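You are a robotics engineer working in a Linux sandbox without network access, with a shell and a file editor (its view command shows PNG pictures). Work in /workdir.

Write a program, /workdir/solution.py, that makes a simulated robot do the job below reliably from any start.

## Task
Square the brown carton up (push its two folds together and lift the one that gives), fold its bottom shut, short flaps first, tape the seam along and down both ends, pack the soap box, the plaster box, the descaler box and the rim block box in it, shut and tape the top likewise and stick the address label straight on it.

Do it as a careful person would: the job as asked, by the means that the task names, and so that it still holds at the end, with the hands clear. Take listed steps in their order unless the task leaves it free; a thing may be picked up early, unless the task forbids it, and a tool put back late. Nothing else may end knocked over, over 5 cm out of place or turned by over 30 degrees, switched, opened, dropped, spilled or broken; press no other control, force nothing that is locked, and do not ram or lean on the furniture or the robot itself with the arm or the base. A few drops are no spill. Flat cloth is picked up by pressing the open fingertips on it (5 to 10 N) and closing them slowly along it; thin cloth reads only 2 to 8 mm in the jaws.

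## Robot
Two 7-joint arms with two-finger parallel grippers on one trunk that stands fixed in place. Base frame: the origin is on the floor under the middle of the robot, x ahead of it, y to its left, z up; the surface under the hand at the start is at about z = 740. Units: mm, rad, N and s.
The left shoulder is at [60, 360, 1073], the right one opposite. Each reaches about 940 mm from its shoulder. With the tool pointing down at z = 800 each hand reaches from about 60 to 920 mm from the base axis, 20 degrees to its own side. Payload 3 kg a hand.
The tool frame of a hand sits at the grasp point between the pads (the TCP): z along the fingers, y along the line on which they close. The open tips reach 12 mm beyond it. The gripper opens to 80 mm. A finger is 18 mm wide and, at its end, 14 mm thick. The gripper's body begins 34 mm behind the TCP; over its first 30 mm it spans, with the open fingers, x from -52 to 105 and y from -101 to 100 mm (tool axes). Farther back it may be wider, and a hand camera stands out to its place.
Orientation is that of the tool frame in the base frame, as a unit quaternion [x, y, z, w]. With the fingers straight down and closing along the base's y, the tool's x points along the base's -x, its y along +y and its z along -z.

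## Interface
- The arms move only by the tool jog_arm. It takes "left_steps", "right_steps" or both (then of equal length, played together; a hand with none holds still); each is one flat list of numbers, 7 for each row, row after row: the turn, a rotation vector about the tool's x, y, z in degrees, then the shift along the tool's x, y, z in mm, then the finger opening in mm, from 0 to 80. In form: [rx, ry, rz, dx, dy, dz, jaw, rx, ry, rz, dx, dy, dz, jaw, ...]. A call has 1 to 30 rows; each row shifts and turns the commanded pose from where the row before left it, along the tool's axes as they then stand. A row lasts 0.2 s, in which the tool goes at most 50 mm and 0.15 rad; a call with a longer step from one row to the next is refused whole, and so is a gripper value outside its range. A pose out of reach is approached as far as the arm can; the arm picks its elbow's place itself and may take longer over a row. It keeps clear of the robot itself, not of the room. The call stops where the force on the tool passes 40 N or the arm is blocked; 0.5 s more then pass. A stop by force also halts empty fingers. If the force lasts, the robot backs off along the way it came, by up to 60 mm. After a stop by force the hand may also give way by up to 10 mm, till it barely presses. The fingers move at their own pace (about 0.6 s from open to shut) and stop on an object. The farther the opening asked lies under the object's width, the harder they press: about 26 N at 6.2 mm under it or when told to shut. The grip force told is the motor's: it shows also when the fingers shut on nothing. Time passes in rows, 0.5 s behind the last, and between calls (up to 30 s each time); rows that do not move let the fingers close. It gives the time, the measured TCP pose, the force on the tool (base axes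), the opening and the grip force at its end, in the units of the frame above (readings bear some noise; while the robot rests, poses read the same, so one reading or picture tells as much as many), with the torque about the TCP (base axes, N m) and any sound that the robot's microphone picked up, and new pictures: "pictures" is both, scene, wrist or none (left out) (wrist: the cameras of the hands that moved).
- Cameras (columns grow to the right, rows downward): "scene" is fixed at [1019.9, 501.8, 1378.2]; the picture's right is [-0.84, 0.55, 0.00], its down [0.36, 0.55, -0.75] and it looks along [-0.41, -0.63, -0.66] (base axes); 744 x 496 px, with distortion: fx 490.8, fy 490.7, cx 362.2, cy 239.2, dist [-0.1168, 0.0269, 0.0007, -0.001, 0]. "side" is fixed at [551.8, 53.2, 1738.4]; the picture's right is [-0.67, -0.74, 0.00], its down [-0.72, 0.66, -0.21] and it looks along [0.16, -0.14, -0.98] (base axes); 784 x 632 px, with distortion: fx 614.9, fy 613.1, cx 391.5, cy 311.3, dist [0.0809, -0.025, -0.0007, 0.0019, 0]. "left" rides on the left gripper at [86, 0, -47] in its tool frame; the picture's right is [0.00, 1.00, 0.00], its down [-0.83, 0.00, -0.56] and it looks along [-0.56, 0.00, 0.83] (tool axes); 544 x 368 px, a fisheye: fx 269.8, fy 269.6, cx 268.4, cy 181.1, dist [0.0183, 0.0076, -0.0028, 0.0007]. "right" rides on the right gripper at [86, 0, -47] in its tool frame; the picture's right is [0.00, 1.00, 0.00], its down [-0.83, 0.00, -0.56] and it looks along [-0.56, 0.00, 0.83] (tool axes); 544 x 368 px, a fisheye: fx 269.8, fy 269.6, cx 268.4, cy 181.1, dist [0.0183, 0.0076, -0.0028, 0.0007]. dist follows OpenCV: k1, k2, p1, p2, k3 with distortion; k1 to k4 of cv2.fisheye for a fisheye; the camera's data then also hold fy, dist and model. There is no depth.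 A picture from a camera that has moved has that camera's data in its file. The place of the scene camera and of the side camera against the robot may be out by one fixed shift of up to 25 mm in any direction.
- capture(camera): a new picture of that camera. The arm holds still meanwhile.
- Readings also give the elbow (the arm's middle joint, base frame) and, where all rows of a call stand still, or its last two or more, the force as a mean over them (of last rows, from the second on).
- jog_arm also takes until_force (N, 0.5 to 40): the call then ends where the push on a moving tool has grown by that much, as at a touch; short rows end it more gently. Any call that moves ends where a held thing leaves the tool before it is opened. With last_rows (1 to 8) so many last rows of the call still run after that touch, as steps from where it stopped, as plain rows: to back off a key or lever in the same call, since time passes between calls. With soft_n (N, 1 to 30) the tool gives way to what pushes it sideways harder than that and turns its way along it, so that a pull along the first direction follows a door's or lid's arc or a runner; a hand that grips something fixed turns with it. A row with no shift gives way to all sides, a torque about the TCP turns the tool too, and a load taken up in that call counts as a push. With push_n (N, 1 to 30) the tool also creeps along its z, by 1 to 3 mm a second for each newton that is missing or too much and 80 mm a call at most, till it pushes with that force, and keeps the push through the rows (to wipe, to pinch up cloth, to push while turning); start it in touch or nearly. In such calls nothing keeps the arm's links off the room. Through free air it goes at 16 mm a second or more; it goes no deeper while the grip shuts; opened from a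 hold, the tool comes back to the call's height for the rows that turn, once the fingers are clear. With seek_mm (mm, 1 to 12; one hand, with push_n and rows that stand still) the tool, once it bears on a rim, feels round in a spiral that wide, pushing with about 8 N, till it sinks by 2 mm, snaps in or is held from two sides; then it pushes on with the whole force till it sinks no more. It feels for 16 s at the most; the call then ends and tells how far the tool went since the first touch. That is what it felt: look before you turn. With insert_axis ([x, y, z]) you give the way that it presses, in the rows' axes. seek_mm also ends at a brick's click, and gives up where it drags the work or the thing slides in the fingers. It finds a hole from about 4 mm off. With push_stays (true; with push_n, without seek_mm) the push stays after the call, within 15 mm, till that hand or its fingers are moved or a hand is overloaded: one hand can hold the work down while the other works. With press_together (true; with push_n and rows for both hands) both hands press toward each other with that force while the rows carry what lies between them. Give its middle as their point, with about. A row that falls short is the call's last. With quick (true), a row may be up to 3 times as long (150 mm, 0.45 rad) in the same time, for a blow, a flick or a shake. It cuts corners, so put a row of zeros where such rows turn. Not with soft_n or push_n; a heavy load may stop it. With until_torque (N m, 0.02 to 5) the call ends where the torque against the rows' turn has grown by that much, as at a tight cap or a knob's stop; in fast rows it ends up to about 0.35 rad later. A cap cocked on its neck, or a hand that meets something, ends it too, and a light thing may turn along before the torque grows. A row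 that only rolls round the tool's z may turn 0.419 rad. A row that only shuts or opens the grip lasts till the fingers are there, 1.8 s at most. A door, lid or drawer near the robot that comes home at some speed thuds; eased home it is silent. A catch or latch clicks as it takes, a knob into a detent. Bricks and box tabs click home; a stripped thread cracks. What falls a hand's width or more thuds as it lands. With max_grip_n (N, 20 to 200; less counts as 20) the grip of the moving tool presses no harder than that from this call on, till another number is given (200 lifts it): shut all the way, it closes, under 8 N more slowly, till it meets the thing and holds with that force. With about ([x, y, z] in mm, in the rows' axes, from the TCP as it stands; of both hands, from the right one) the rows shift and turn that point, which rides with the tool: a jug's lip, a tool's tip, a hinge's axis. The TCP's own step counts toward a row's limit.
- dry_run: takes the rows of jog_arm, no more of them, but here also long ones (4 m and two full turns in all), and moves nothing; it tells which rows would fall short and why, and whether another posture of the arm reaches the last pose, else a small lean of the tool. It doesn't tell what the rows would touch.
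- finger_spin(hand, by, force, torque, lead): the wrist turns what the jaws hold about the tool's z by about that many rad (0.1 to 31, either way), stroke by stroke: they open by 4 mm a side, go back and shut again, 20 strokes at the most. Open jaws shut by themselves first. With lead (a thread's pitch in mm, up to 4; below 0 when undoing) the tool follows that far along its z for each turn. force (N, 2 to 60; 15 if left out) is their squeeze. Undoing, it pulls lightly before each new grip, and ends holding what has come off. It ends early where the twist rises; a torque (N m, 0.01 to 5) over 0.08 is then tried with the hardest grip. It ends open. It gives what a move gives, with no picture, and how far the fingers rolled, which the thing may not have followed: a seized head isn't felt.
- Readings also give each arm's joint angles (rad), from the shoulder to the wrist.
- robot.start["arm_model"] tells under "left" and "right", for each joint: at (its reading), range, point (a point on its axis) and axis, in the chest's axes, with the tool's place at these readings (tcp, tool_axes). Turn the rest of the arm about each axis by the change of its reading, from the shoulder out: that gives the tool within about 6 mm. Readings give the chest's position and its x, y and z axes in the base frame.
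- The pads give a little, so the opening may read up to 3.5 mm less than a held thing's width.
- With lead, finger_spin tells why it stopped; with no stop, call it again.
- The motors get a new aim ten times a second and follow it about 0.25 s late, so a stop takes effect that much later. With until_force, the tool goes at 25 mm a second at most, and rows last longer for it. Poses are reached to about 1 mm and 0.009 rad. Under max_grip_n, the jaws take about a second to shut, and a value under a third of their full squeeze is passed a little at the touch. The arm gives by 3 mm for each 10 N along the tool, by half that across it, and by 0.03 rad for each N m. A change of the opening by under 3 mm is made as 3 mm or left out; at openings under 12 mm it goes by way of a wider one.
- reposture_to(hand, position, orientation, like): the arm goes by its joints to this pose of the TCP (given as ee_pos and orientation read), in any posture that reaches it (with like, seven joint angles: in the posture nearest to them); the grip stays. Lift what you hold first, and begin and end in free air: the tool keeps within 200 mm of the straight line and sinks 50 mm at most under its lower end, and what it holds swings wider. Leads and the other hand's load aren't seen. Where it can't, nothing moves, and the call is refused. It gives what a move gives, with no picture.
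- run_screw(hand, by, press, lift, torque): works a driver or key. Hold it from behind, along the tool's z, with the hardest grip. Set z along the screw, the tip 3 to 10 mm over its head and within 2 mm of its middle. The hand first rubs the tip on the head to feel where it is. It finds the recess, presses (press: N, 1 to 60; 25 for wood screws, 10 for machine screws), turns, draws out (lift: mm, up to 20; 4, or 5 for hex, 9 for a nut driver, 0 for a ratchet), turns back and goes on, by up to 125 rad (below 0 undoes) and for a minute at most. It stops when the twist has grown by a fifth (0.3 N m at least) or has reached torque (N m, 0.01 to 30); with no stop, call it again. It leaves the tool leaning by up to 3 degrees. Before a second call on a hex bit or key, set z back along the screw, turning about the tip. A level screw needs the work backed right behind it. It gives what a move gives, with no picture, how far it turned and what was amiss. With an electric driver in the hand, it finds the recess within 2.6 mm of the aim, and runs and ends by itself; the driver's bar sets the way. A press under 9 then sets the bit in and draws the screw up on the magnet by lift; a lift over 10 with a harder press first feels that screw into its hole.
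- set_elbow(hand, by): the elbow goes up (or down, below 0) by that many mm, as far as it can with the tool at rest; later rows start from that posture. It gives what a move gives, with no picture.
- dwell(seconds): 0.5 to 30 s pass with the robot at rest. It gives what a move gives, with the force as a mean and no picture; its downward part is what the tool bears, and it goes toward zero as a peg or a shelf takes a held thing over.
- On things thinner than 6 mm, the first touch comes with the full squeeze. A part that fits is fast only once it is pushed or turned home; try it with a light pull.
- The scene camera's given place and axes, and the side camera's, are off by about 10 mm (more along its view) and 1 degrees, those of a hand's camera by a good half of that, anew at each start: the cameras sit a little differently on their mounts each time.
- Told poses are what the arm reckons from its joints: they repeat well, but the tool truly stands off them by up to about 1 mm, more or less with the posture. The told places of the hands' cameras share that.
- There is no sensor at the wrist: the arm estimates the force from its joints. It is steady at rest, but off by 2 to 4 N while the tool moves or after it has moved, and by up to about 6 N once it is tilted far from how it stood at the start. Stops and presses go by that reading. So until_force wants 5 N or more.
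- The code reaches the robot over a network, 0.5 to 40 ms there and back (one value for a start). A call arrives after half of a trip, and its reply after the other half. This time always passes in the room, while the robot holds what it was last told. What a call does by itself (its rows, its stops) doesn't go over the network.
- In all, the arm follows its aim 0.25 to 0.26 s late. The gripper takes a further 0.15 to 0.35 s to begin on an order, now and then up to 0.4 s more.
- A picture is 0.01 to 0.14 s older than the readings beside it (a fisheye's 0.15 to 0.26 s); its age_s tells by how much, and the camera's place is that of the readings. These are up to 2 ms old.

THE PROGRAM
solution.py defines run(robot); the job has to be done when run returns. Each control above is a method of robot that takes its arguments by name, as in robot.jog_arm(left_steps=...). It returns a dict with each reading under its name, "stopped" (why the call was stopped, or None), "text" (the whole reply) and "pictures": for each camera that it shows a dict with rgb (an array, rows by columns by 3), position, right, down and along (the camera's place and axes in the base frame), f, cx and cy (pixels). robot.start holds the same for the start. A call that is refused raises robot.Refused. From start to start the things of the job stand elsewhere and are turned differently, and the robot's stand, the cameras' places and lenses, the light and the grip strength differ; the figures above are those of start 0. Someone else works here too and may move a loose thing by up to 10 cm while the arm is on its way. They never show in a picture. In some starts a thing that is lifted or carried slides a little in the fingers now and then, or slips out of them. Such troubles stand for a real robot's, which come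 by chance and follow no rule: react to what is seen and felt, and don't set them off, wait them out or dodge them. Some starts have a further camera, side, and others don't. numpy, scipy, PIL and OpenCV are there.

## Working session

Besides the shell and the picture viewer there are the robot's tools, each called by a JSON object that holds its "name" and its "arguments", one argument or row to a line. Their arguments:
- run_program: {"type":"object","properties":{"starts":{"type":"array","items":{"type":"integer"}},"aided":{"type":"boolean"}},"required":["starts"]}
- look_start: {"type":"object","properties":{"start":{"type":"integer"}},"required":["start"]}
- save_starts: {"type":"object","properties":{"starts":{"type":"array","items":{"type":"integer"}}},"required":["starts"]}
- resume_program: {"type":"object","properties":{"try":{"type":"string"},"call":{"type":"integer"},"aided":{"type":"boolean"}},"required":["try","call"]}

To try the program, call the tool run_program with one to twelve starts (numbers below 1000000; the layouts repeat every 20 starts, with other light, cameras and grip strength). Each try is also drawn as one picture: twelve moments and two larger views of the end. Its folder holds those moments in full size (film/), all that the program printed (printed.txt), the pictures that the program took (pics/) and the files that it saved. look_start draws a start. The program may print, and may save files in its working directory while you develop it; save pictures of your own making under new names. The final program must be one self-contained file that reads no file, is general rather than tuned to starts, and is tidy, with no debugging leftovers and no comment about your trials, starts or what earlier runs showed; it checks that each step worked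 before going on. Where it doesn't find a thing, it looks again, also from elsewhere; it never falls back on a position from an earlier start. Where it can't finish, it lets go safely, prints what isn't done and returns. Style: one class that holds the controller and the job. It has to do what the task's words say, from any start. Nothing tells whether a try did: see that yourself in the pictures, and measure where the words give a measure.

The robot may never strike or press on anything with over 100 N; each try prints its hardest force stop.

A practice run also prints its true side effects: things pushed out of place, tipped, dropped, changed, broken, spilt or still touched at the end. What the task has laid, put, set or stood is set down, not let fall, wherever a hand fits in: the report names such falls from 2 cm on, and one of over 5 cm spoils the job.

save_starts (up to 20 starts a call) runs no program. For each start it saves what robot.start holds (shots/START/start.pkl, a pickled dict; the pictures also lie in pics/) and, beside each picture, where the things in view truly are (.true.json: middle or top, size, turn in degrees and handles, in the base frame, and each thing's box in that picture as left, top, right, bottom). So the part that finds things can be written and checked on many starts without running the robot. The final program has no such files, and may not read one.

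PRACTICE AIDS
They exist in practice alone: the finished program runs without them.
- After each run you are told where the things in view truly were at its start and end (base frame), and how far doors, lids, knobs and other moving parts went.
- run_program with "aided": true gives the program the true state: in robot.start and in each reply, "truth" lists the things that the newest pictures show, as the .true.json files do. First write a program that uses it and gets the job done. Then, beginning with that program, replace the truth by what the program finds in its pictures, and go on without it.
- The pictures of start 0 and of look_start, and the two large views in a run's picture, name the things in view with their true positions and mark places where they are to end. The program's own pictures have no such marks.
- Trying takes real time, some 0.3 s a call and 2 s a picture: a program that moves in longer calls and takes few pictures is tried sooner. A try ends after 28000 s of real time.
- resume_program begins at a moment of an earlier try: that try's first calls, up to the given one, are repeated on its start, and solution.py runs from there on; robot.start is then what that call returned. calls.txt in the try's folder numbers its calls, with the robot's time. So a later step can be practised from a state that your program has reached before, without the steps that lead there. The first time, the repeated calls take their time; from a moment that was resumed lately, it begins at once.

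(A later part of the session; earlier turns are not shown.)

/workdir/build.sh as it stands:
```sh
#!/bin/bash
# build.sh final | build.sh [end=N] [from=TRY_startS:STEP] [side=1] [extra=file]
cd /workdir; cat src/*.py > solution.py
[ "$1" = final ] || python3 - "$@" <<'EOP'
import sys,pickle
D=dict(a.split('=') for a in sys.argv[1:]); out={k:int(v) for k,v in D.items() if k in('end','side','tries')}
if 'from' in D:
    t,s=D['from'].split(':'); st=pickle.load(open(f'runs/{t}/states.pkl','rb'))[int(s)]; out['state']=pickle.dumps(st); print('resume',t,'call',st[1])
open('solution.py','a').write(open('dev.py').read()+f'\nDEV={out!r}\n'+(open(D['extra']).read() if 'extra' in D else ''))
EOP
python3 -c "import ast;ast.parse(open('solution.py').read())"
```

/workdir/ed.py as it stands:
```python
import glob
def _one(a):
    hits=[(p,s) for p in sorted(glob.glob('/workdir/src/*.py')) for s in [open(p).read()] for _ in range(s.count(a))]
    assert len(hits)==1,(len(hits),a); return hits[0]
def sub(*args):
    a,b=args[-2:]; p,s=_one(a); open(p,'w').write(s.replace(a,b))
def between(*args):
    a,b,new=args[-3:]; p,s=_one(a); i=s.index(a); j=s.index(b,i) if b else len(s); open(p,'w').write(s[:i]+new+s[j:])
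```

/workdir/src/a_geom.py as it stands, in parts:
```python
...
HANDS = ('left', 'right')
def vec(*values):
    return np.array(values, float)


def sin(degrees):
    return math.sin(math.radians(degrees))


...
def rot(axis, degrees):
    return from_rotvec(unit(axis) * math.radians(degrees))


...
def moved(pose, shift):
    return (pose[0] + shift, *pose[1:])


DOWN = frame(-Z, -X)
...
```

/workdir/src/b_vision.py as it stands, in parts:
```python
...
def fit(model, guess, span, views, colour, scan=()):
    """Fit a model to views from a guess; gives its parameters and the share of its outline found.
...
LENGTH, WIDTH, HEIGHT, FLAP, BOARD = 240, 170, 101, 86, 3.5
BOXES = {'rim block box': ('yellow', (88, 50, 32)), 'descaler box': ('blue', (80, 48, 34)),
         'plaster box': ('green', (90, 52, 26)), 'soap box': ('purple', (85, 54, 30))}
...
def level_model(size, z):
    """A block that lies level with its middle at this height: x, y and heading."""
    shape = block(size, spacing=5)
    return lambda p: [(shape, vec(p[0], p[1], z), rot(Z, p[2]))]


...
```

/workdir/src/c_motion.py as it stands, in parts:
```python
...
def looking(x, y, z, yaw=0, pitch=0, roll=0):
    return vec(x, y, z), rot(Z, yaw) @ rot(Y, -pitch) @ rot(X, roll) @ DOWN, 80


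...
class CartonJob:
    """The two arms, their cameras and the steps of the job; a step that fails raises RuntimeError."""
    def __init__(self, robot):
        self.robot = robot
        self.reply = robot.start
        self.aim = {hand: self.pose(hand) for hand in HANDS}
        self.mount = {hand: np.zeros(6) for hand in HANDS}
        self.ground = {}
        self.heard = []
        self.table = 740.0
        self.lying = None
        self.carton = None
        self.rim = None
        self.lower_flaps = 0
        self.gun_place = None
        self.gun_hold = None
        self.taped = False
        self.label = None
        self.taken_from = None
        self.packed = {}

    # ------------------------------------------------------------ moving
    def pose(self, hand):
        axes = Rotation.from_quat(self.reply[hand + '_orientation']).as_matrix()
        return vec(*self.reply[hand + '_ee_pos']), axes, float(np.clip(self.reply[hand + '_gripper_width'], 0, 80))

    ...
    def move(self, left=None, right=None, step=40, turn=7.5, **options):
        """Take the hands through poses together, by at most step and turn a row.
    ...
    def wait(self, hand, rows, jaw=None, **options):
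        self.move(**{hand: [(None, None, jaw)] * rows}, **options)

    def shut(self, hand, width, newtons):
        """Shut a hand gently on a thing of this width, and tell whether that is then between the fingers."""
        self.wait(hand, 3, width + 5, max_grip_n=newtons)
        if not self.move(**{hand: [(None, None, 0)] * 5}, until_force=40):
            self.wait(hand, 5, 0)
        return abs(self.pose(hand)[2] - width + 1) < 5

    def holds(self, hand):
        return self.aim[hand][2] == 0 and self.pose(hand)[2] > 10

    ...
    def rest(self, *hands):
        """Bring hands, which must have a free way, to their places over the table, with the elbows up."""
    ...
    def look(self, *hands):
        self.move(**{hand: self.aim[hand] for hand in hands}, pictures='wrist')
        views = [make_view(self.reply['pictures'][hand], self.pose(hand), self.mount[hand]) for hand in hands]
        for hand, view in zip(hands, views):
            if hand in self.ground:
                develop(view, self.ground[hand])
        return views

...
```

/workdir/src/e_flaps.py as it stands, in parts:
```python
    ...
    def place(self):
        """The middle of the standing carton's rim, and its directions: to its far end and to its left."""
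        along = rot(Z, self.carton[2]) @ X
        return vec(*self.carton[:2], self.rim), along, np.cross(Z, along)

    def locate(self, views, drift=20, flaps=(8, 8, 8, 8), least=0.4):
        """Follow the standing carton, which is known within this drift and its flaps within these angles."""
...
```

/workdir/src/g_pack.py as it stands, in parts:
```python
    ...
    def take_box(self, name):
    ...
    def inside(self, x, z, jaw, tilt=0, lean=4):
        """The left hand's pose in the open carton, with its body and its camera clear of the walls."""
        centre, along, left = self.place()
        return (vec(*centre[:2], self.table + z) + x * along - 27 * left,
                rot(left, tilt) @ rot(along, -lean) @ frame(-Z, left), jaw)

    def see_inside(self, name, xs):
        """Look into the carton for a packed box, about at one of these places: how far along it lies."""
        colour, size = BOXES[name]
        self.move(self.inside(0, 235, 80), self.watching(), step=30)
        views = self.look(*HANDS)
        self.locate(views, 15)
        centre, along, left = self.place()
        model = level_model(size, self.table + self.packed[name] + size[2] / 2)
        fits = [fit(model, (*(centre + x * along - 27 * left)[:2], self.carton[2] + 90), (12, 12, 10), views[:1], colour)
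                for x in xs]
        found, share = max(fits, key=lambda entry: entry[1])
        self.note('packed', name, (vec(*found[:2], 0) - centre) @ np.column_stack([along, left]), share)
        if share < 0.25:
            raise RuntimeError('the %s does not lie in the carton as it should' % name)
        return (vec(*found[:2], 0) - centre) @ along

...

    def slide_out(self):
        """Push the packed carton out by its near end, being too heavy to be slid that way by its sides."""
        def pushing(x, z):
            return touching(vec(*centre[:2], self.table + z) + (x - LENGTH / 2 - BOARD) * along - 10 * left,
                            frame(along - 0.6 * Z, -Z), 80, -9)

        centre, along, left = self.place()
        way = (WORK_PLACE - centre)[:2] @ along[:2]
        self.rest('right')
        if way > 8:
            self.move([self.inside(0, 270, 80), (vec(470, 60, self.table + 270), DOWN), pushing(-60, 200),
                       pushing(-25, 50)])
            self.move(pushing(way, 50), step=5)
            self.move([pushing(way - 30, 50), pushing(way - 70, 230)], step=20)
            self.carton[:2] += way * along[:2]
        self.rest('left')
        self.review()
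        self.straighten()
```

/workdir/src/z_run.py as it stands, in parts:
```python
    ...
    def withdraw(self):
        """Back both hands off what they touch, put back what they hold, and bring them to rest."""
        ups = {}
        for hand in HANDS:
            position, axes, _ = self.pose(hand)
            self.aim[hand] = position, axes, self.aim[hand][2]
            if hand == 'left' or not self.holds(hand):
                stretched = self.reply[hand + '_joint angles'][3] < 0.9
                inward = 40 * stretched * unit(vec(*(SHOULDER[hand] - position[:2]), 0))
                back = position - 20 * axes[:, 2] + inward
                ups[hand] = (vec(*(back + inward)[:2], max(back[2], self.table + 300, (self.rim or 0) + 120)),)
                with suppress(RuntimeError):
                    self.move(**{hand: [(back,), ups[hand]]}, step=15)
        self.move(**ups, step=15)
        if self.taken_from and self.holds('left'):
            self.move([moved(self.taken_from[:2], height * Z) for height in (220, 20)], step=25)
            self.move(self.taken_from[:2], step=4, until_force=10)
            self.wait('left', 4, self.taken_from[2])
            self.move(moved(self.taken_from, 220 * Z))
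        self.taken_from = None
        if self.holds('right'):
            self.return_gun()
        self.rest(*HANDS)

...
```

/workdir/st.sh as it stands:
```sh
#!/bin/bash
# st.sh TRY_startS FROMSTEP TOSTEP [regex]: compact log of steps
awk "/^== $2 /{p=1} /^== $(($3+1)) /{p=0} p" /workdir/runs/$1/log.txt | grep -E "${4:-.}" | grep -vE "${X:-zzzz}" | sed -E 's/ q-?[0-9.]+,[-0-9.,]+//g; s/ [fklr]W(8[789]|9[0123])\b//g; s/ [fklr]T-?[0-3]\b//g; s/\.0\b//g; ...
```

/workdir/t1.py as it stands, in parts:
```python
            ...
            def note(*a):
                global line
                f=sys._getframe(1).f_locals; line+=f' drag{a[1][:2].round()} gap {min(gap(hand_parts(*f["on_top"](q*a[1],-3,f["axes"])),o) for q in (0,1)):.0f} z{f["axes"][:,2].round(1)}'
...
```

{"name": "resume_program", "arguments": {
  "try": "078_start8",
  "call": 164,
  "aided": true
}}

```text
start 8: the program ran to its end; ended at 391 s after 17 calls; force stops 0; side effects: supplies rim block was dropped, not set down; rim block box was let fall 10 cm into its place; picture: runs/087_start8/film.png
truly, at the start (base frame, mm): brown carton middle [760.0, -165.0, 742.0], turned -90.0 degrees; soap box middle [770.0, 40.0, 755.0], turned -87.0 degrees; brown carton inside top [715.0, -165.0, 828.0], turned -90.0 degrees; plaster box middle [770.0, 165.0, 753.0], turned -94.0 degrees; descaler box middle [675.0, 40.0, 757.0], turned -92.0 degrees; rim block box middle [675.0, 165.0, 756.0], turned -85.0 degrees; address label middle [895.0, 70.0, 815.0], turned -90.0 degrees; brown carton back bottom flap middle [666.0, -335.0, 752.0], turned to 0.0 degrees (shut 90.0, open 0.0); brown carton right bottom flap middle [670.0, -370.0, 745.0], turned to -0.0 degrees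 (shut 90.0, open 0.0); brown carton back wall middle [760.0, -335.0, 752.0], turned to 178.0 degrees (shut 90.0, open 0.0); brown carton front bottom flap middle [666.0, -165.0, 742.0], turned to 0.0 degrees (shut 90.0, open 0.0); brown carton right wall middle [760.0, -370.0, 745.0], turned to 2.0 degrees (shut 90.0, open 0.0); brown carton left bottom flap middle [670.0, -130.0, 749.0], turned to 0.0 degrees (shut 90.0, open 0.0); brown carton left wall middle [760.0, -130.0, 749.0], turned to 2.0 degrees (shut 90.0, open 0.0); label feeder middle [921.0, 70.0, 777.0], turned -90.0 degrees; brown carton back top flap middle [854.0, -335.0, 752.0], turned to 0.0 degrees (shut 90.0, open 0.0)
truly, at the end (base frame, mm): brown carton middle [659.0, -62.0, 792.0], turned -19.0 degrees; soap box middle [770.0, 40.0, 755.0], turned -87.0 degrees; brown carton inside top [631.0, -144.0, 748.0], turned -19.0 degrees; plaster box middle [770.0, 165.0, 753.0], turned -94.0 degrees; descaler box middle [675.0, 40.0, 757.0], turned -92.0 degrees; rim block box middle [666.0, 160.0, 756.0], turned -97.0 degrees; address label middle [895.0, 70.0, 815.0], turned -90.0 degrees; brown carton front top flap middle [659.0, -62.0, 886.0], turned to 0.1 degrees (shut 90.0, open 0.0); brown carton back top flap middle [607.0, -228.0, 886.0], turned to 0.1 degrees (shut 90.0, open 0.0); brown carton left top flap middle [518.0, -105.0, 882.0], turned to 0.0 degrees (shut 90.0, open 0.0); brown carton back wall middle [607.0, -228.0, 792.0], turned to 91.7 degrees (shut 90.0, open 0.0); brown carton right top flap middle [748.0, -184.0, 882.0], turned to 1.2 degrees (shut 90.0, open 0.0); brown carton left wall middle [518.0, -105.0, 792.0], turned to 88.3 degrees (shut 90.0, open 0.0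); brown carton front bottom flap middle [645.0, -103.0, 742.0], turned to 90.2 degrees (shut 90.0, open 0.0); brown carton left bottom flap middle [559.0, -118.0, 746.0], turned to 89.9 degrees (shut 90.0, open 0.0); brown carton right wall middle [748.0, -185.0, 792.0], turned to 88.3 degrees (shut 90.0, open 0.0)
truly, parts that move: brown carton back bottom flap turns from 90 (shut) to 0 (open) degrees: 0 at the start, 0 to 90.2 on the way, 90.2 at the end; brown carton right bottom flap turns from 90 (shut) to 0 (open) degrees: -0 at the start, -0 to -0 on the way, -0 at the end; brown carton back wall turns from 90 (shut) to 0 (open) degrees: 178 at the start, 91.7 to 178 on the way, 91.7 at the end; brown carton front bottom flap turns from 90 (shut) to 0 (open) degrees: 0 at the start, 0 to 90.2 on the way, 90.2 at the end; brown carton right wall turns from 90 (shut) to 0 (open) degrees: 2 at the start, 2 to 88.3 on the way, 88.3 at the end; brown carton left bottom flap turns from 90 (shut) to 0 (open) degrees: 0 at the start, 0 to 89.9 on the way, 89.9 at the end; brown carton left wall turns from 90 (shut) to 0 (open) degrees: 2 at the start, 2 to 88.3 on the way, 88.3 at the end; brown carton back top flap turns from 90 (shut) to 0 (open) degrees: 0 at the start, 0 to 0.1 on the way, 0.1 at the end
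Trouble: stopped in row 8 (left hand): the held thing left the tool; the commanded pose is now the measured one
```

```bash
cd /workdir; for f in runs/0[6-8]*/log.txt; do grep -B2 'held thing left' $f | grep -v TROUBLE | sed -E 's/ q[-0-9.,]+//; s/ TR.*//; s/; the commanded[^|]*//' | cut -c1-130 | sed "s|^|${f:5:11} |"; done | grep -v -- '--$' | head -40
```

```text
078_start0/ [172] 386s shut:591 |l 644,204,766 F-1,-1,-1 w55
078_start0/ [173] 387s shut:592 |l 644,204,766 F-0,-1,-1 w49
078_start0/ [174] 389s take_box:1244 STOP:stopped in row 6 (left hand): the held thing left the tool|l 643,204,885 F-1,-1,-1 w28
078_start1/   NOTE gun in tool: centre -49.8,16.9,10.6 handle 39.2,0.9,-16.6 pitch 17.0 yaw -17.0 tilt 90
078_start1/ [355] 784s return_gun:1053 |r 707,-552,987 F-1,1,-4 w22
078_start1/ [356] 786s return_gun:1053 STOP:stopped in row 8 (right hand): the held thing left the tool|r 741,-611,847 F1,-0,-0 w0
078_start3/ [164] 351s shut:591 |r 746,-604,766 F-1,1,-1 w28
078_start3/ [165] 353s shut:592 |r 746,-604,766 F-2,1,2 w22
078_start3/ [166] 354s take_gun:936 STOP:stopped in row 5 (right hand): the held thing left the tool|r 747,-604,836 F2,1,0 w0
078_start6/ [92] 193s shut:591 |r 744,-610,766 F-0,-2,1 w28
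078_start6/ [93] 194s shut:592 |r 744,-610,766 F-0,-3,1 w22
078_start6/ [94] 196s take_gun:936 STOP:stopped in row 5 (right hand): the held thing left the tool|r 744,-610,832 F-1,-1,1 w0
078_start6/ [326] 711s shut:591 |r 745,-608,766 F-1,-3,1 w28
078_start6/ [327] 713s shut:592 |r 745,-608,766 F0,-2,1 w22
078_start6/ [328] 714s take_gun:936 STOP:stopped in row 4 (right hand): the held thing left the tool|r 746,-608,823 F0,-2,0 w0
087_start8/ [174] 380s shut:608 |l 674,163,767 F-1,2,-0 w56
087_start8/ [175] 382s shut:609 |l 674,163,767 F-2,2,-1 w49
087_start8/ [176] 384s take_box:1365 STOP:stopped in row 8 (left hand): the held thing left the tool|l 675,163,941 F-1,2,-2 w22 ! heard: thud
```

```bash
cd /workdir; cat > t.py <<'EOF'
from ed import sub, between
between('    def see_inside(','    def slide_out','''    def see_inside(self, name, floor, xs):
        """How far along the carton a box lies on a floor of this height, near one of these places; else None."""
        colour, size = BOXES[name]
        self.move(self.inside(0, 235, 80), self.watching(), step=30)
        views = self.look(*HANDS)
        self.locate(views, 15)
        centre, along, left = self.place()
        model = level_model(size, self.table + floor + size[2] / 2)
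        fits = [fit(model, (*(centre + x * along - 27 * left)[:2], self.carton[2] + 90), (12, 12, 10), views[:1], colour)
                for x in xs]
        found, share = max(fits, key=lambda entry: entry[1])
        self.note('packed', name, (vec(*found[:2], 0) - centre) @ np.column_stack([along, left]), share)
        return (vec(*found[:2], 0) - centre) @ along if share > 0.35 else None

    def watching(self):
        return looking(560, -400, self.table + 300, 45)

    def put_in(self, name, x, floor):
        """Set a box down in the carton, this far along it; one that has slipped in there is taken up again."""
        def lower(along, jaw):
            self.move(self.inside(along, z + 22, jaw, tilt), step=15)
            self.move(self.inside(along, z, jaw, tilt), step=3, until_force=10)
            if self.pose('left')[0][2] > self.table + z + 9:
                raise RuntimeError('the hand does not go down to the place of the %s' % name)

        _, width, height = BOXES[name][1]
        tilt = 4 if x == 0 and floor + height < 47 else 0
        z = max(floor + height - 5, 42 - 130 * sin(tilt))
        fallen = self.see_inside(name, floor, (x - 20, x, x + 20)) if self.carried == name else None
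        if fallen is None:
            self.move(right=self.watching())
            self.take_box(name)
            self.carried = name
            self.move(self.inside(0, 245, 0), step=25)
            self.locate(self.look('right'), 8)
            self.move([self.inside(0, 245, 0), self.inside(0, 150, 0)], step=15)
        else:
            self.move(self.inside(0, 150, 76), step=15)
            lower(np.clip(fallen, -18, 18), 76)
            if not self.shut('left', width, 20):
                raise RuntimeError('the %s is not between the fingers' % name)
        lower(x, 0)
        self.wait('left', 4, width + 14)
        self.packed[name] = floor
        self.move([moved(self.aim['left'], 22 * Z), self.inside(0, 150, None), self.inside(0, 235, None)], step=20)

    def pack_at_end(self, name):
        """Put a box in, then reach down behind it and spread the fingers, which slides it to the far end."""
        if name not in self.packed:
            self.put_in(name, 18, 2 * BOARD)
        for _ in range(3):
            x = self.see_inside(name, 2 * BOARD, (15, 40, 65, 90))
            if x is None:
                break
            if x > 72:
                return
            self.move([self.inside(0, 150, 0), self.inside(-23, 64, 0, 10, 6)], step=15, max_grip_n=200)
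            if self.move(self.inside(-23, 43, 0, 10, 6), step=4, until_force=8):
                self.move([self.inside(-20, 43, 40, 10, 6), self.inside(-12, 45, 80, 5)]
                          + [self.inside(10, 45, 80)] * 2 + [self.inside(0, 50, 50)], step=4)
            self.move([self.inside(0, 150, None), self.inside(0, 235, None)], step=20)
        raise RuntimeError('the %s does not lie at the end of the carton' % name)

    def pack_on_pile(self, name):
        """Put a box on the pile in the middle, where the short flaps pass on both sides of it."""
        if name not in self.packed:
            self.put_in(name, 0, BOARD + sum(BOXES[below][1][2] for below in list(self.packed)[1:]))
        if self.see_inside(name, self.packed[name], (0,)) is None:
            raise RuntimeError('the %s does not lie on the pile' % name)

''')
sub("        self.taken_from = None\n        if self.holds('right'):","        if self.holds('right'):")
sub("        self.taken_from = None\n        self.packed = {}","        self.taken_from = None\n        self.carried = None\n        self.packed = {}")
sub("if self.taken_from and self.holds('left'):","if self.holds('left'):")
EOF
python3 t.py; grep -h 'NOTE packed' runs/082*/log.txt | awk '{print $NF}' | sort | uniq -c | tr '\n' ' '
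cat > x1.py <<'EOF'
_steps=CartonJob.steps
def steps(job):
    def drop_box(name,R,turn,up):
        job.move(right=job.watching()); job.take_box(name); R=job.taken_from[1] if R is None else R
        job.move((vec(690,280,740+up+80),R,0)); job.move((vec(690,280,740+up),rot(X,turn)@R,0),step=15)
        job.wait('left',4,80); job.move(moved(job.aim['left'],150*Z)); job.rest('left')
    def drop_in(name,z):
        job.move(right=job.watching()); job.take_box(name); job.carried=name
        job.move([job.inside(0,245,0),job.inside(0,z,0)],step=20); job.wait('left',4,70); job.move(job.inside(0,235,None))
    S=_steps(job)
    S[6:9]=[('b',lambda:drop_box('rim block box',DOWN,-75,98),3),S[6],('b2',lambda:drop_box('descaler box',None,76,80),3),S[7],('b3',lambda:drop_in('plaster box',150),3),S[8]]
    return S
CartonJob.steps=steps
EOF
./build.sh from=078_start8:6 end=12 extra=x1.py tries=3
```

```text
      2 0.6       8 0.7       4 0.8       4 0.9 resume 078_start8 call 164
```

{"name": "resume_program", "arguments": {
  "try": "078_start8",
  "call": 164,
  "aided": true
}}

```text
start 8: the program ran to its end; ended at 619 s after 131 calls; force stops 0; side effects: supplies plaster was dropped, not set down; plaster box was let fall 8 cm into its place; picture: runs/088_start8/film.png
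truly, at the start (base frame, mm): brown carton middle [760.0, -165.0, 742.0], turned -90.0 degrees; soap box middle [770.0, 40.0, 755.0], turned -87.0 degrees; brown carton inside top [715.0, -165.0, 828.0], turned -90.0 degrees; plaster box middle [770.0, 165.0, 753.0], turned -94.0 degrees; descaler box middle [675.0, 40.0, 757.0], turned -92.0 degrees; rim block box middle [675.0, 165.0, 756.0], turned -85.0 degrees; address label middle [895.0, 70.0, 815.0], turned -90.0 degrees; brown carton back bottom flap middle [666.0, -335.0, 752.0], turned to 0.0 degrees (shut 90.0, open 0.0); brown carton right bottom flap middle [670.0, -370.0, 745.0], turned to -0.0 degrees (shut 90.0, open 0.0); brown carton back wall middle [760.0, -335.0, 752.0], turned to 178.0 degrees (shut 90.0, open 0.0); brown carton front bottom flap middle [666.0, -165.0, 742.0], turned to 0.0 degrees (shut 90.0, open 0.0); brown carton right wall middle [760.0, -370.0, 745.0], turned to 2.0 degrees (shut 90.0, open 0.0); brown carton left bottom flap middle [670.0, -130.0, 749.0], turned to 0.0 degrees (shut 90.0, open 0.0); brown carton left wall middle [760.0, -130.0, 749.0], turned to 2.0 degrees (shut 90.0, open 0.0); label feeder middle [921.0, 70.0, 777.0], turned -90.0 degrees; brown carton back top flap middle [854.0, -335.0, 752.0], turned to 0.0 degrees (shut 90.0, open 0.0)
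truly, at the end (base frame, mm): brown carton middle [665.0, -48.0, 792.0], turned -20.0 degrees; soap box middle [770.0, 40.0, 755.0], turned -87.0 degrees; brown carton inside top [636.0, -129.0, 748.0], turned -20.0 degrees; plaster box middle [627.0, -151.0, 791.0], turned -109.0 degrees; descaler box middle [626.0, -154.0, 761.0], turned -109.0 degrees; rim block box middle [711.0, -184.0, 763.0], turned 71.0 degrees; address label middle [895.0, 70.0, 815.0], turned -90.0 degrees; brown carton back top flap middle [611.0, -213.0, 886.0], turned to 0.1 degrees (shut 90.0, open 0.0); brown carton front top flap middle [665.0, -47.0, 886.0], turned to -1.5 degrees (shut 90.0, open 0.0); brown carton left top flap middle [523.0, -89.0, 882.0], turned to 0.0 degrees (shut 90.0, open 0.0); brown carton right top flap middle [752.0, -171.0, 882.0], turned to 1.2 degrees (shut 90.0, open 0.0); brown carton back wall middle [611.0, -213.0, 792.0], turned to 91.8 degrees (shut 90.0, open 0.0); brown carton left wall middle [523.0, -89.0, 792.0], turned to 88.2 degrees (shut 90.0, open 0.0); brown carton right wall middle [753.0, -172.0, 792.0], turned to 88.2 degrees (shut 90.0, open 0.0); brown carton back bottom flap middle [625.0, -172.0, 742.0], turned to 90.1 degrees (shut 90.0, open 0.0); brown carton left bottom flap middle [564.0, -102.0, 746.0], turned to 89.8 degrees (shut 90.0, open 0.0)
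truly, parts that move: brown carton back bottom flap turns from 90 (shut) to 0 (open) degrees: 0 at the start, 0 to 90.2 on the way, 90.1 at the end; brown carton right bottom flap turns from 90 (shut) to 0 (open) degrees: -0 at the start, -0 to 89.9 on the way, 89.8 at the end; brown carton back wall turns from 90 (shut) to 0 (open) degrees: 178 at the start, 91.7 to 178 on the way, 91.8 at the end; brown carton front bottom flap turns from 90 (shut) to 0 (open) degrees: 0 at the start, 0 to 90.2 on the way, 90.1 at the end; brown carton right wall turns from 90 (shut) to 0 (open) degrees: 2 at the start, 2 to 88.3 on the way, 88.2 at the end; brown carton left bottom flap turns from 90 (shut) to 0 (open) degrees: 0 at the start, 0 to 89.9 on the way, 89.8 at the end; brown carton left wall turns from 90 (shut) to 0 (open) degrees: 2 at the start, 2 to 88.3 on the way, 88.2 at the end; brown carton back top flap turns from 90 (shut) to 0 (open) degrees: 0 at the start, 0 to 0.1 on the way, 0.1 at the end
```

```bash
cd /workdir; W=120 ./st.sh 088_start8 6 11 'stroke|NOTE|==|reach|lower|shut|FAIL|heard' | sed -E 's/ [fklr][BT](8[789]|9[0-3])//g; s/ h-(19|20) c=.*//' | grep -v 'done;'
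```

```text
== 6 b
  NOTE room rim block box 14.4
174 shut |l 675,163,766 F-2,2,-1 w56
175 shut |l 675,163,766 F-2,2,-1 w49
== 7 pack the rim block box
  NOTE room rim block box 27
192 shut |l 680,244,766 F-0,1,1 w55
193 shut |l 680,244,767 F-0,1,1 w49
198 lower |l 638,-174,804 F-2,1,2 w49
199 lower |l 638,-174,782 F1,1,1 w49
  NOTE packed rim block box 13.6,-32.6 0.9
  NOTE packed rim block box 89.6,-33.4 0.9
== 8 b2
  NOTE room descaler box 15.2
219 shut |l 674,36,769 F-2,2,1 w52 h-19
220 shut |l 674,36,769 F-2,2,1 w48 h-19
== 9 pack the descaler box
  NOTE room descaler box 51.8
233 stroke |l 690,286,901 F-2,0,2 w0
234 stroke |l 690,287,845 F-2,1,1 w0
235 stroke STOP:row 8 (left hand): changed by as much as was asked|l 689,287,836 F-0,1,2 w0
236 stroke |l 684,349,812 F-2,-0,0 w0
237 stroke |l 684,348,1033 F-2,3,-3 w0
  NOTE room descaler box 44.3
246 shut |l 680,298,770 F-1,1,1 w54
247 shut |l 680,298,769 F-2,2,3 w48
252 lower |l 626,-159,796 F-1,2,-1 w48
253 lower |l 625,-160,774 F-1,2,1 w48
  NOTE packed descaler box -0.6,-34.6 0.7
== 10 b3
  NOTE room plaster box -1.8
263 stroke |l 778,156,848 F-3,1,0 w0
264 stroke |l 777,157,791 F-2,1,1 w0
265 stroke STOP:row 9 (left hand): changed by as much as was asked|l 777,157,782 F-0,2,1 w0
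266 stroke |l 787,174,782 F-4,1,3 w0
267 stroke |l 785,174,1001 F-2,1,-2 w0
  NOTE room plaster box 14.9
276 shut |l 779,178,761 F-0,2,2 w58
277 shut |l 779,178,761 F-0,2,2 w51
280 drop_in |l 626,-156,891 F-1,2,-1 w70 ! heard: thud
== 11 pack the plaster box
  NOTE packed plaster box 0.1,-30.2 0.8
285 lower |l 626,-156,821 F-2,2,3 w76
286 lower |l 626,-157,799 F-0,0,1 w76
287 shut |l 626,-157,800 F-1,1,0 w57
288 shut |l 626,-157,800 F-1,1,0 w51
289 lower |l 626,-157,822 F1,2,-0 w51
290 lower |l 625,-157,800 F-1,0,-0 w51
  NOTE packed plaster box -0.4,-29.4 0.8
```

```bash
cd /workdir; cat > t.py <<'EOF'
from ed import sub, between
between("            self.carried = name\n","        lower(x, 0)",'''            self.carried = name
        else:
            self.move(self.inside(0, 150, 76), step=15)
            lower(np.clip(fallen, -18, 18), 76)
            if not self.shut('left', width, 20):
                raise RuntimeError('the %s is not between the fingers' % name)
            self.move([moved(self.aim['left'], 22 * Z), self.inside(0, 150, 0)], step=15)
        self.move(self.inside(0, 245, 0), step=25)
        self.locate(self.look('right'), 8)
        self.move([self.inside(0, 245, 0), self.inside(0, 150, 0)], step=15)
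''')
EOF
python3 t.py; ./build.sh from=088_start8:11 end=12 extra=x1.py tries=3
```

```text
resume 088_start8 call 281
```

{"name": "resume_program", "arguments": {
  "try": "088_start8",
  "call": 281,
  "aided": true
}}

```text
start 8: the program ran to its end; ended at 629 s after 19 calls; force stops 1, the hardest at 64 N; side effects: none; picture: runs/089_start8/film.png
truly, at the start (base frame, mm): brown carton middle [760.0, -165.0, 742.0], turned -90.0 degrees; soap box middle [770.0, 40.0, 755.0], turned -87.0 degrees; brown carton inside top [715.0, -165.0, 828.0], turned -90.0 degrees; plaster box middle [770.0, 165.0, 753.0], turned -94.0 degrees; descaler box middle [675.0, 40.0, 757.0], turned -92.0 degrees; rim block box middle [675.0, 165.0, 756.0], turned -85.0 degrees; address label middle [895.0, 70.0, 815.0], turned -90.0 degrees; brown carton back bottom flap middle [666.0, -335.0, 752.0], turned to 0.0 degrees (shut 90.0, open 0.0); brown carton right bottom flap middle [670.0, -370.0, 745.0], turned to -0.0 degrees (shut 90.0, open 0.0); brown carton back wall middle [760.0, -335.0, 752.0], turned to 178.0 degrees (shut 90.0, open 0.0); brown carton front bottom flap middle [666.0, -165.0, 742.0], turned to 0.0 degrees (shut 90.0, open 0.0); brown carton right wall middle [760.0, -370.0, 745.0], turned to 2.0 degrees (shut 90.0, open 0.0); brown carton left bottom flap middle [670.0, -130.0, 749.0], turned to 0.0 degrees (shut 90.0, open 0.0); brown carton left wall middle [760.0, -130.0, 749.0], turned to 2.0 degrees (shut 90.0, open 0.0); label feeder middle [921.0, 70.0, 777.0], turned -90.0 degrees; brown carton back top flap middle [854.0, -335.0, 752.0], turned to 0.0 degrees (shut 90.0, open 0.0)
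truly, at the end (base frame, mm): brown carton middle [620.0, -172.0, 792.0], turned -15.0 degrees; soap box middle [770.0, 40.0, 755.0], turned -87.0 degrees; plaster box middle [777.0, 184.0, 753.0], turned -99.0 degrees; descaler box middle [590.0, -281.0, 761.0], turned -104.0 degrees; rim block box middle [677.0, -303.0, 763.0], turned 76.0 degrees; address label middle [895.0, 70.0, 815.0], turned -90.0 degrees; brown carton back top flap middle [580.0, -341.0, 886.0], turned to 0.1 degrees (shut 90.0, open 0.0); brown carton right top flap middle [717.0, -287.0, 882.0], turned to 1.2 degrees (shut 90.0, open 0.0); brown carton back wall middle [580.0, -341.0, 792.0], turned to 91.8 degrees (shut 90.0, open 0.0); brown carton left top flap middle [482.0, -226.0, 882.0], turned to 0.0 degrees (shut 90.0, open 0.0); brown carton front top flap middle [619.0, -173.0, 886.0], turned to 1.5 degrees (shut 90.0, open 0.0); brown carton right wall middle [718.0, -287.0, 792.0], turned to 88.2 degrees (shut 90.0, open 0.0); brown carton back bottom flap middle [591.0, -299.0, 742.0], turned to 90.1 degrees (shut 90.0, open 0.0); brown carton left wall middle [482.0, -226.0, 792.0], turned to 88.2 degrees (shut 90.0, open 0.0); brown carton right bottom flap middle [676.0, -277.0, 746.0], turned to 89.9 degrees (shut 90.0, open 0.0); brown carton left bottom flap middle [524.0, -235.0, 746.0], turned to 89.9 degrees (shut 90.0, open 0.0)
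truly, parts that move: brown carton back bottom flap turns from 90 (shut) to 0 (open) degrees: 0 at the start, 0 to 90.2 on the way, 90.1 at the end; brown carton right bottom flap turns from 90 (shut) to 0 (open) degrees: -0 at the start, -0 to 89.9 on the way, 89.9 at the end; brown carton back wall turns from 90 (shut) to 0 (open) degrees: 178 at the start, 91.7 to 178 on the way, 91.8 at the end; brown carton front bottom flap turns from 90 (shut) to 0 (open) degrees: 0 at the start, 0 to 90.2 on the way, 90.2 at the end; brown carton right wall turns from 90 (shut) to 0 (open) degrees: 2 at the start, 2 to 88.3 on the way, 88.2 at the end; brown carton left bottom flap turns from 90 (shut) to 0 (open) degrees: 0 at the start, 0 to 89.9 on the way, 89.9 at the end; brown carton left wall turns from 90 (shut) to 0 (open) degrees: 2 at the start, 2 to 88.3 on the way, 88.2 at the end; brown carton back top flap turns from 90 (shut) to 0 (open) degrees: 0 at the start, 0 to 0.1 on the way, 0.1 at the end
Trouble: the carton is not where it should be
Trouble: the carton is not where it should be
Trouble: the carton is not where it should be
```

```bash
cd /workdir; head -8 runs/089_start8/log.txt | sed -E 's/ q[-0-9.,]+//; s/ TR.*//' | cut -c1-200; sed -n '1,3p' runs/088_start8/calls.txt | cut -c1-150; tail -16 runs/088_start8/calls.txt | head -4| cut -c1-100; grep -n '^\[28[01]\]' runs/088_start8/log.txt | cut -c1-80; head -3 runs/089_start8/calls.txt | cut -c1-150
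```

```text
== 11 pack the plaster box
[282] 598s see_inside:1377 |l 627,-158,978 F-0,3,0 w80 |r 560,-400,1041 F-1,0,0 w80 q-0.3,-0.1,0.2,2.3,0.0,1.0,-0.9
[283] 598s see_inside:1378 |l 627,-158,978 F-0,3,0 w80 |r 560,-400,1041 F-1,0,0 w80 q-0.3,-0.1,0.2,2.3,0.0,1.0,-0.9
  FIT1 locate:839 brown 645.4,-105.7,-21.5,90.7,-0.5,-0.1,-0.0,8.1 from 636,-130,-19,92,-7,-1,2,-1
  NOTE
[284] 601s withdraw:1536 |l 627,-157,1040 F-1,3,0 w80
[285] 602s withdraw:1536 |r 560,-400,1061 F0,1,0 w80
[286] 602s withdraw:1537 |l 627,-157,1040 F-1,3,0 w80 |r 560,-400,1061 F0,1,0 w80 q-0.3,-0.1,0.2,2.2,0.0,1.0,-0.9
1 1.2 s jog_arm
2 2.1 s jog_arm
3 2.9 s jog_arm
280 595.9 s jog_arm
281 597.1 s jog_arm
282 598.5 s jog_arm
283 599.2 s jog_arm
184:[280] 596s drop_in:1665 |l 626,-156,891 F-1,2,-1 w70 q0.5,0.9,0.4,1.2,-0.3,1
185:[281] 597s drop_in:1665 |l 626,-156,976 F-1,2,-1 w70 q0.5,0.8,0.4,1.1,-0.2,1
1 1.2 s jog_arm
2 2.1 s jog_arm
3 2.9 s jog_arm
```

```bash
cd /workdir; sed -i "s/^    S\[6:9\]=.*/    S[6:8]=[('b',lambda:drop_in('rim block box',125),3),S[6],('b2',lambda:drop_in('descaler box',125),3),S[7]]/" x1.py; ./build.sh from=078_start8:6 end=10 extra=x1.py tries=3
```

```text
resume 078_start8 call 164
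```

{"name": "resume_program", "arguments": {
  "try": "078_start8",
  "call": 164,
  "aided": true
}}

```text
start 8: the program ran to its end; ended at 495 s after 71 calls; force stops 0; side effects: supplies descaler was dropped, not set down; descaler box was let fall 9 cm into its place; picture: runs/090_start8/film.png
truly, at the start (base frame, mm): brown carton middle [760.0, -165.0, 742.0], turned -90.0 degrees; soap box middle [770.0, 40.0, 755.0], turned -87.0 degrees; brown carton inside top [715.0, -165.0, 828.0], turned -90.0 degrees; plaster box middle [770.0, 165.0, 753.0], turned -94.0 degrees; descaler box middle [675.0, 40.0, 757.0], turned -92.0 degrees; rim block box middle [675.0, 165.0, 756.0], turned -85.0 degrees; address label middle [895.0, 70.0, 815.0], turned -90.0 degrees; brown carton back bottom flap middle [666.0, -335.0, 752.0], turned to 0.0 degrees (shut 90.0, open 0.0); brown carton right bottom flap middle [670.0, -370.0, 745.0], turned to -0.0 degrees (shut 90.0, open 0.0); brown carton back wall middle [760.0, -335.0, 752.0], turned to 178.0 degrees (shut 90.0, open 0.0); brown carton front bottom flap middle [666.0, -165.0, 742.0], turned to 0.0 degrees (shut 90.0, open 0.0); brown carton right wall middle [760.0, -370.0, 745.0], turned to 2.0 degrees (shut 90.0, open 0.0); brown carton left bottom flap middle [670.0, -130.0, 749.0], turned to 0.0 degrees (shut 90.0, open 0.0); brown carton left wall middle [760.0, -130.0, 749.0], turned to 2.0 degrees (shut 90.0, open 0.0); label feeder middle [921.0, 70.0, 777.0], turned -90.0 degrees; brown carton back top flap middle [854.0, -335.0, 752.0], turned to 0.0 degrees (shut 90.0, open 0.0)
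truly, at the end (base frame, mm): brown carton middle [671.0, -38.0, 792.0], turned -19.0 degrees; soap box middle [770.0, 40.0, 755.0], turned -87.0 degrees; brown carton inside top [642.0, -120.0, 748.0], turned -19.0 degrees; plaster box middle [770.0, 165.0, 753.0], turned -94.0 degrees; descaler box middle [635.0, -144.0, 760.0], turned -108.0 degrees; rim block box middle [715.0, -175.0, 763.0], turned -109.0 degrees; address label middle [895.0, 70.0, 815.0], turned -90.0 degrees; brown carton back top flap middle [618.0, -203.0, 886.0], turned to 0.1 degrees (shut 90.0, open 0.0); brown carton front top flap middle [671.0, -37.0, 886.0], turned to -1.5 degrees (shut 90.0, open 0.0); brown carton right top flap middle [758.0, -161.0, 882.0], turned to 1.2 degrees (shut 90.0, open 0.0); brown carton left top flap middle [529.0, -81.0, 882.0], turned to 0.0 degrees (shut 90.0, open 0.0); brown carton back wall middle [618.0, -204.0, 792.0], turned to 91.8 degrees (shut 90.0, open 0.0); brown carton right wall middle [759.0, -161.0, 792.0], turned to 88.2 degrees (shut 90.0, open 0.0); brown carton left wall middle [529.0, -81.0, 792.0], turned to 88.2 degrees (shut 90.0, open 0.0); brown carton back bottom flap middle [632.0, -163.0, 742.0], turned to 90.0 degrees (shut 90.0, open 0.0); brown carton right bottom flap middle [718.0, -148.0, 745.0], turned to 89.7 degrees (shut 90.0, open 0.0)
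truly, parts that move: brown carton back bottom flap turns from 90 (shut) to 0 (open) degrees: 0 at the start, 0 to 90.2 on the way, 90 at the end; brown carton right bottom flap turns from 90 (shut) to 0 (open) degrees: -0 at the start, -0 to 89.9 on the way, 89.7 at the end; brown carton back wall turns from 90 (shut) to 0 (open) degrees: 178 at the start, 91.7 to 178 on the way, 91.8 at the end; brown carton front bottom flap turns from 90 (shut) to 0 (open) degrees: 0 at the start, 0 to 90.2 on the way, 90 at the end; brown carton right wall turns from 90 (shut) to 0 (open) degrees: 2 at the start, 2 to 88.3 on the way, 88.2 at the end; brown carton left bottom flap turns from 90 (shut) to 0 (open) degrees: 0 at the start, 0 to 89.9 on the way, 89.7 at the end; brown carton left wall turns from 90 (shut) to 0 (open) degrees: 2 at the start, 2 to 88.3 on the way, 88.2 at the end; brown carton back top flap turns from 90 (shut) to 0 (open) degrees: 0 at the start, 0 to 0.1 on the way, 0.1 at the end
```

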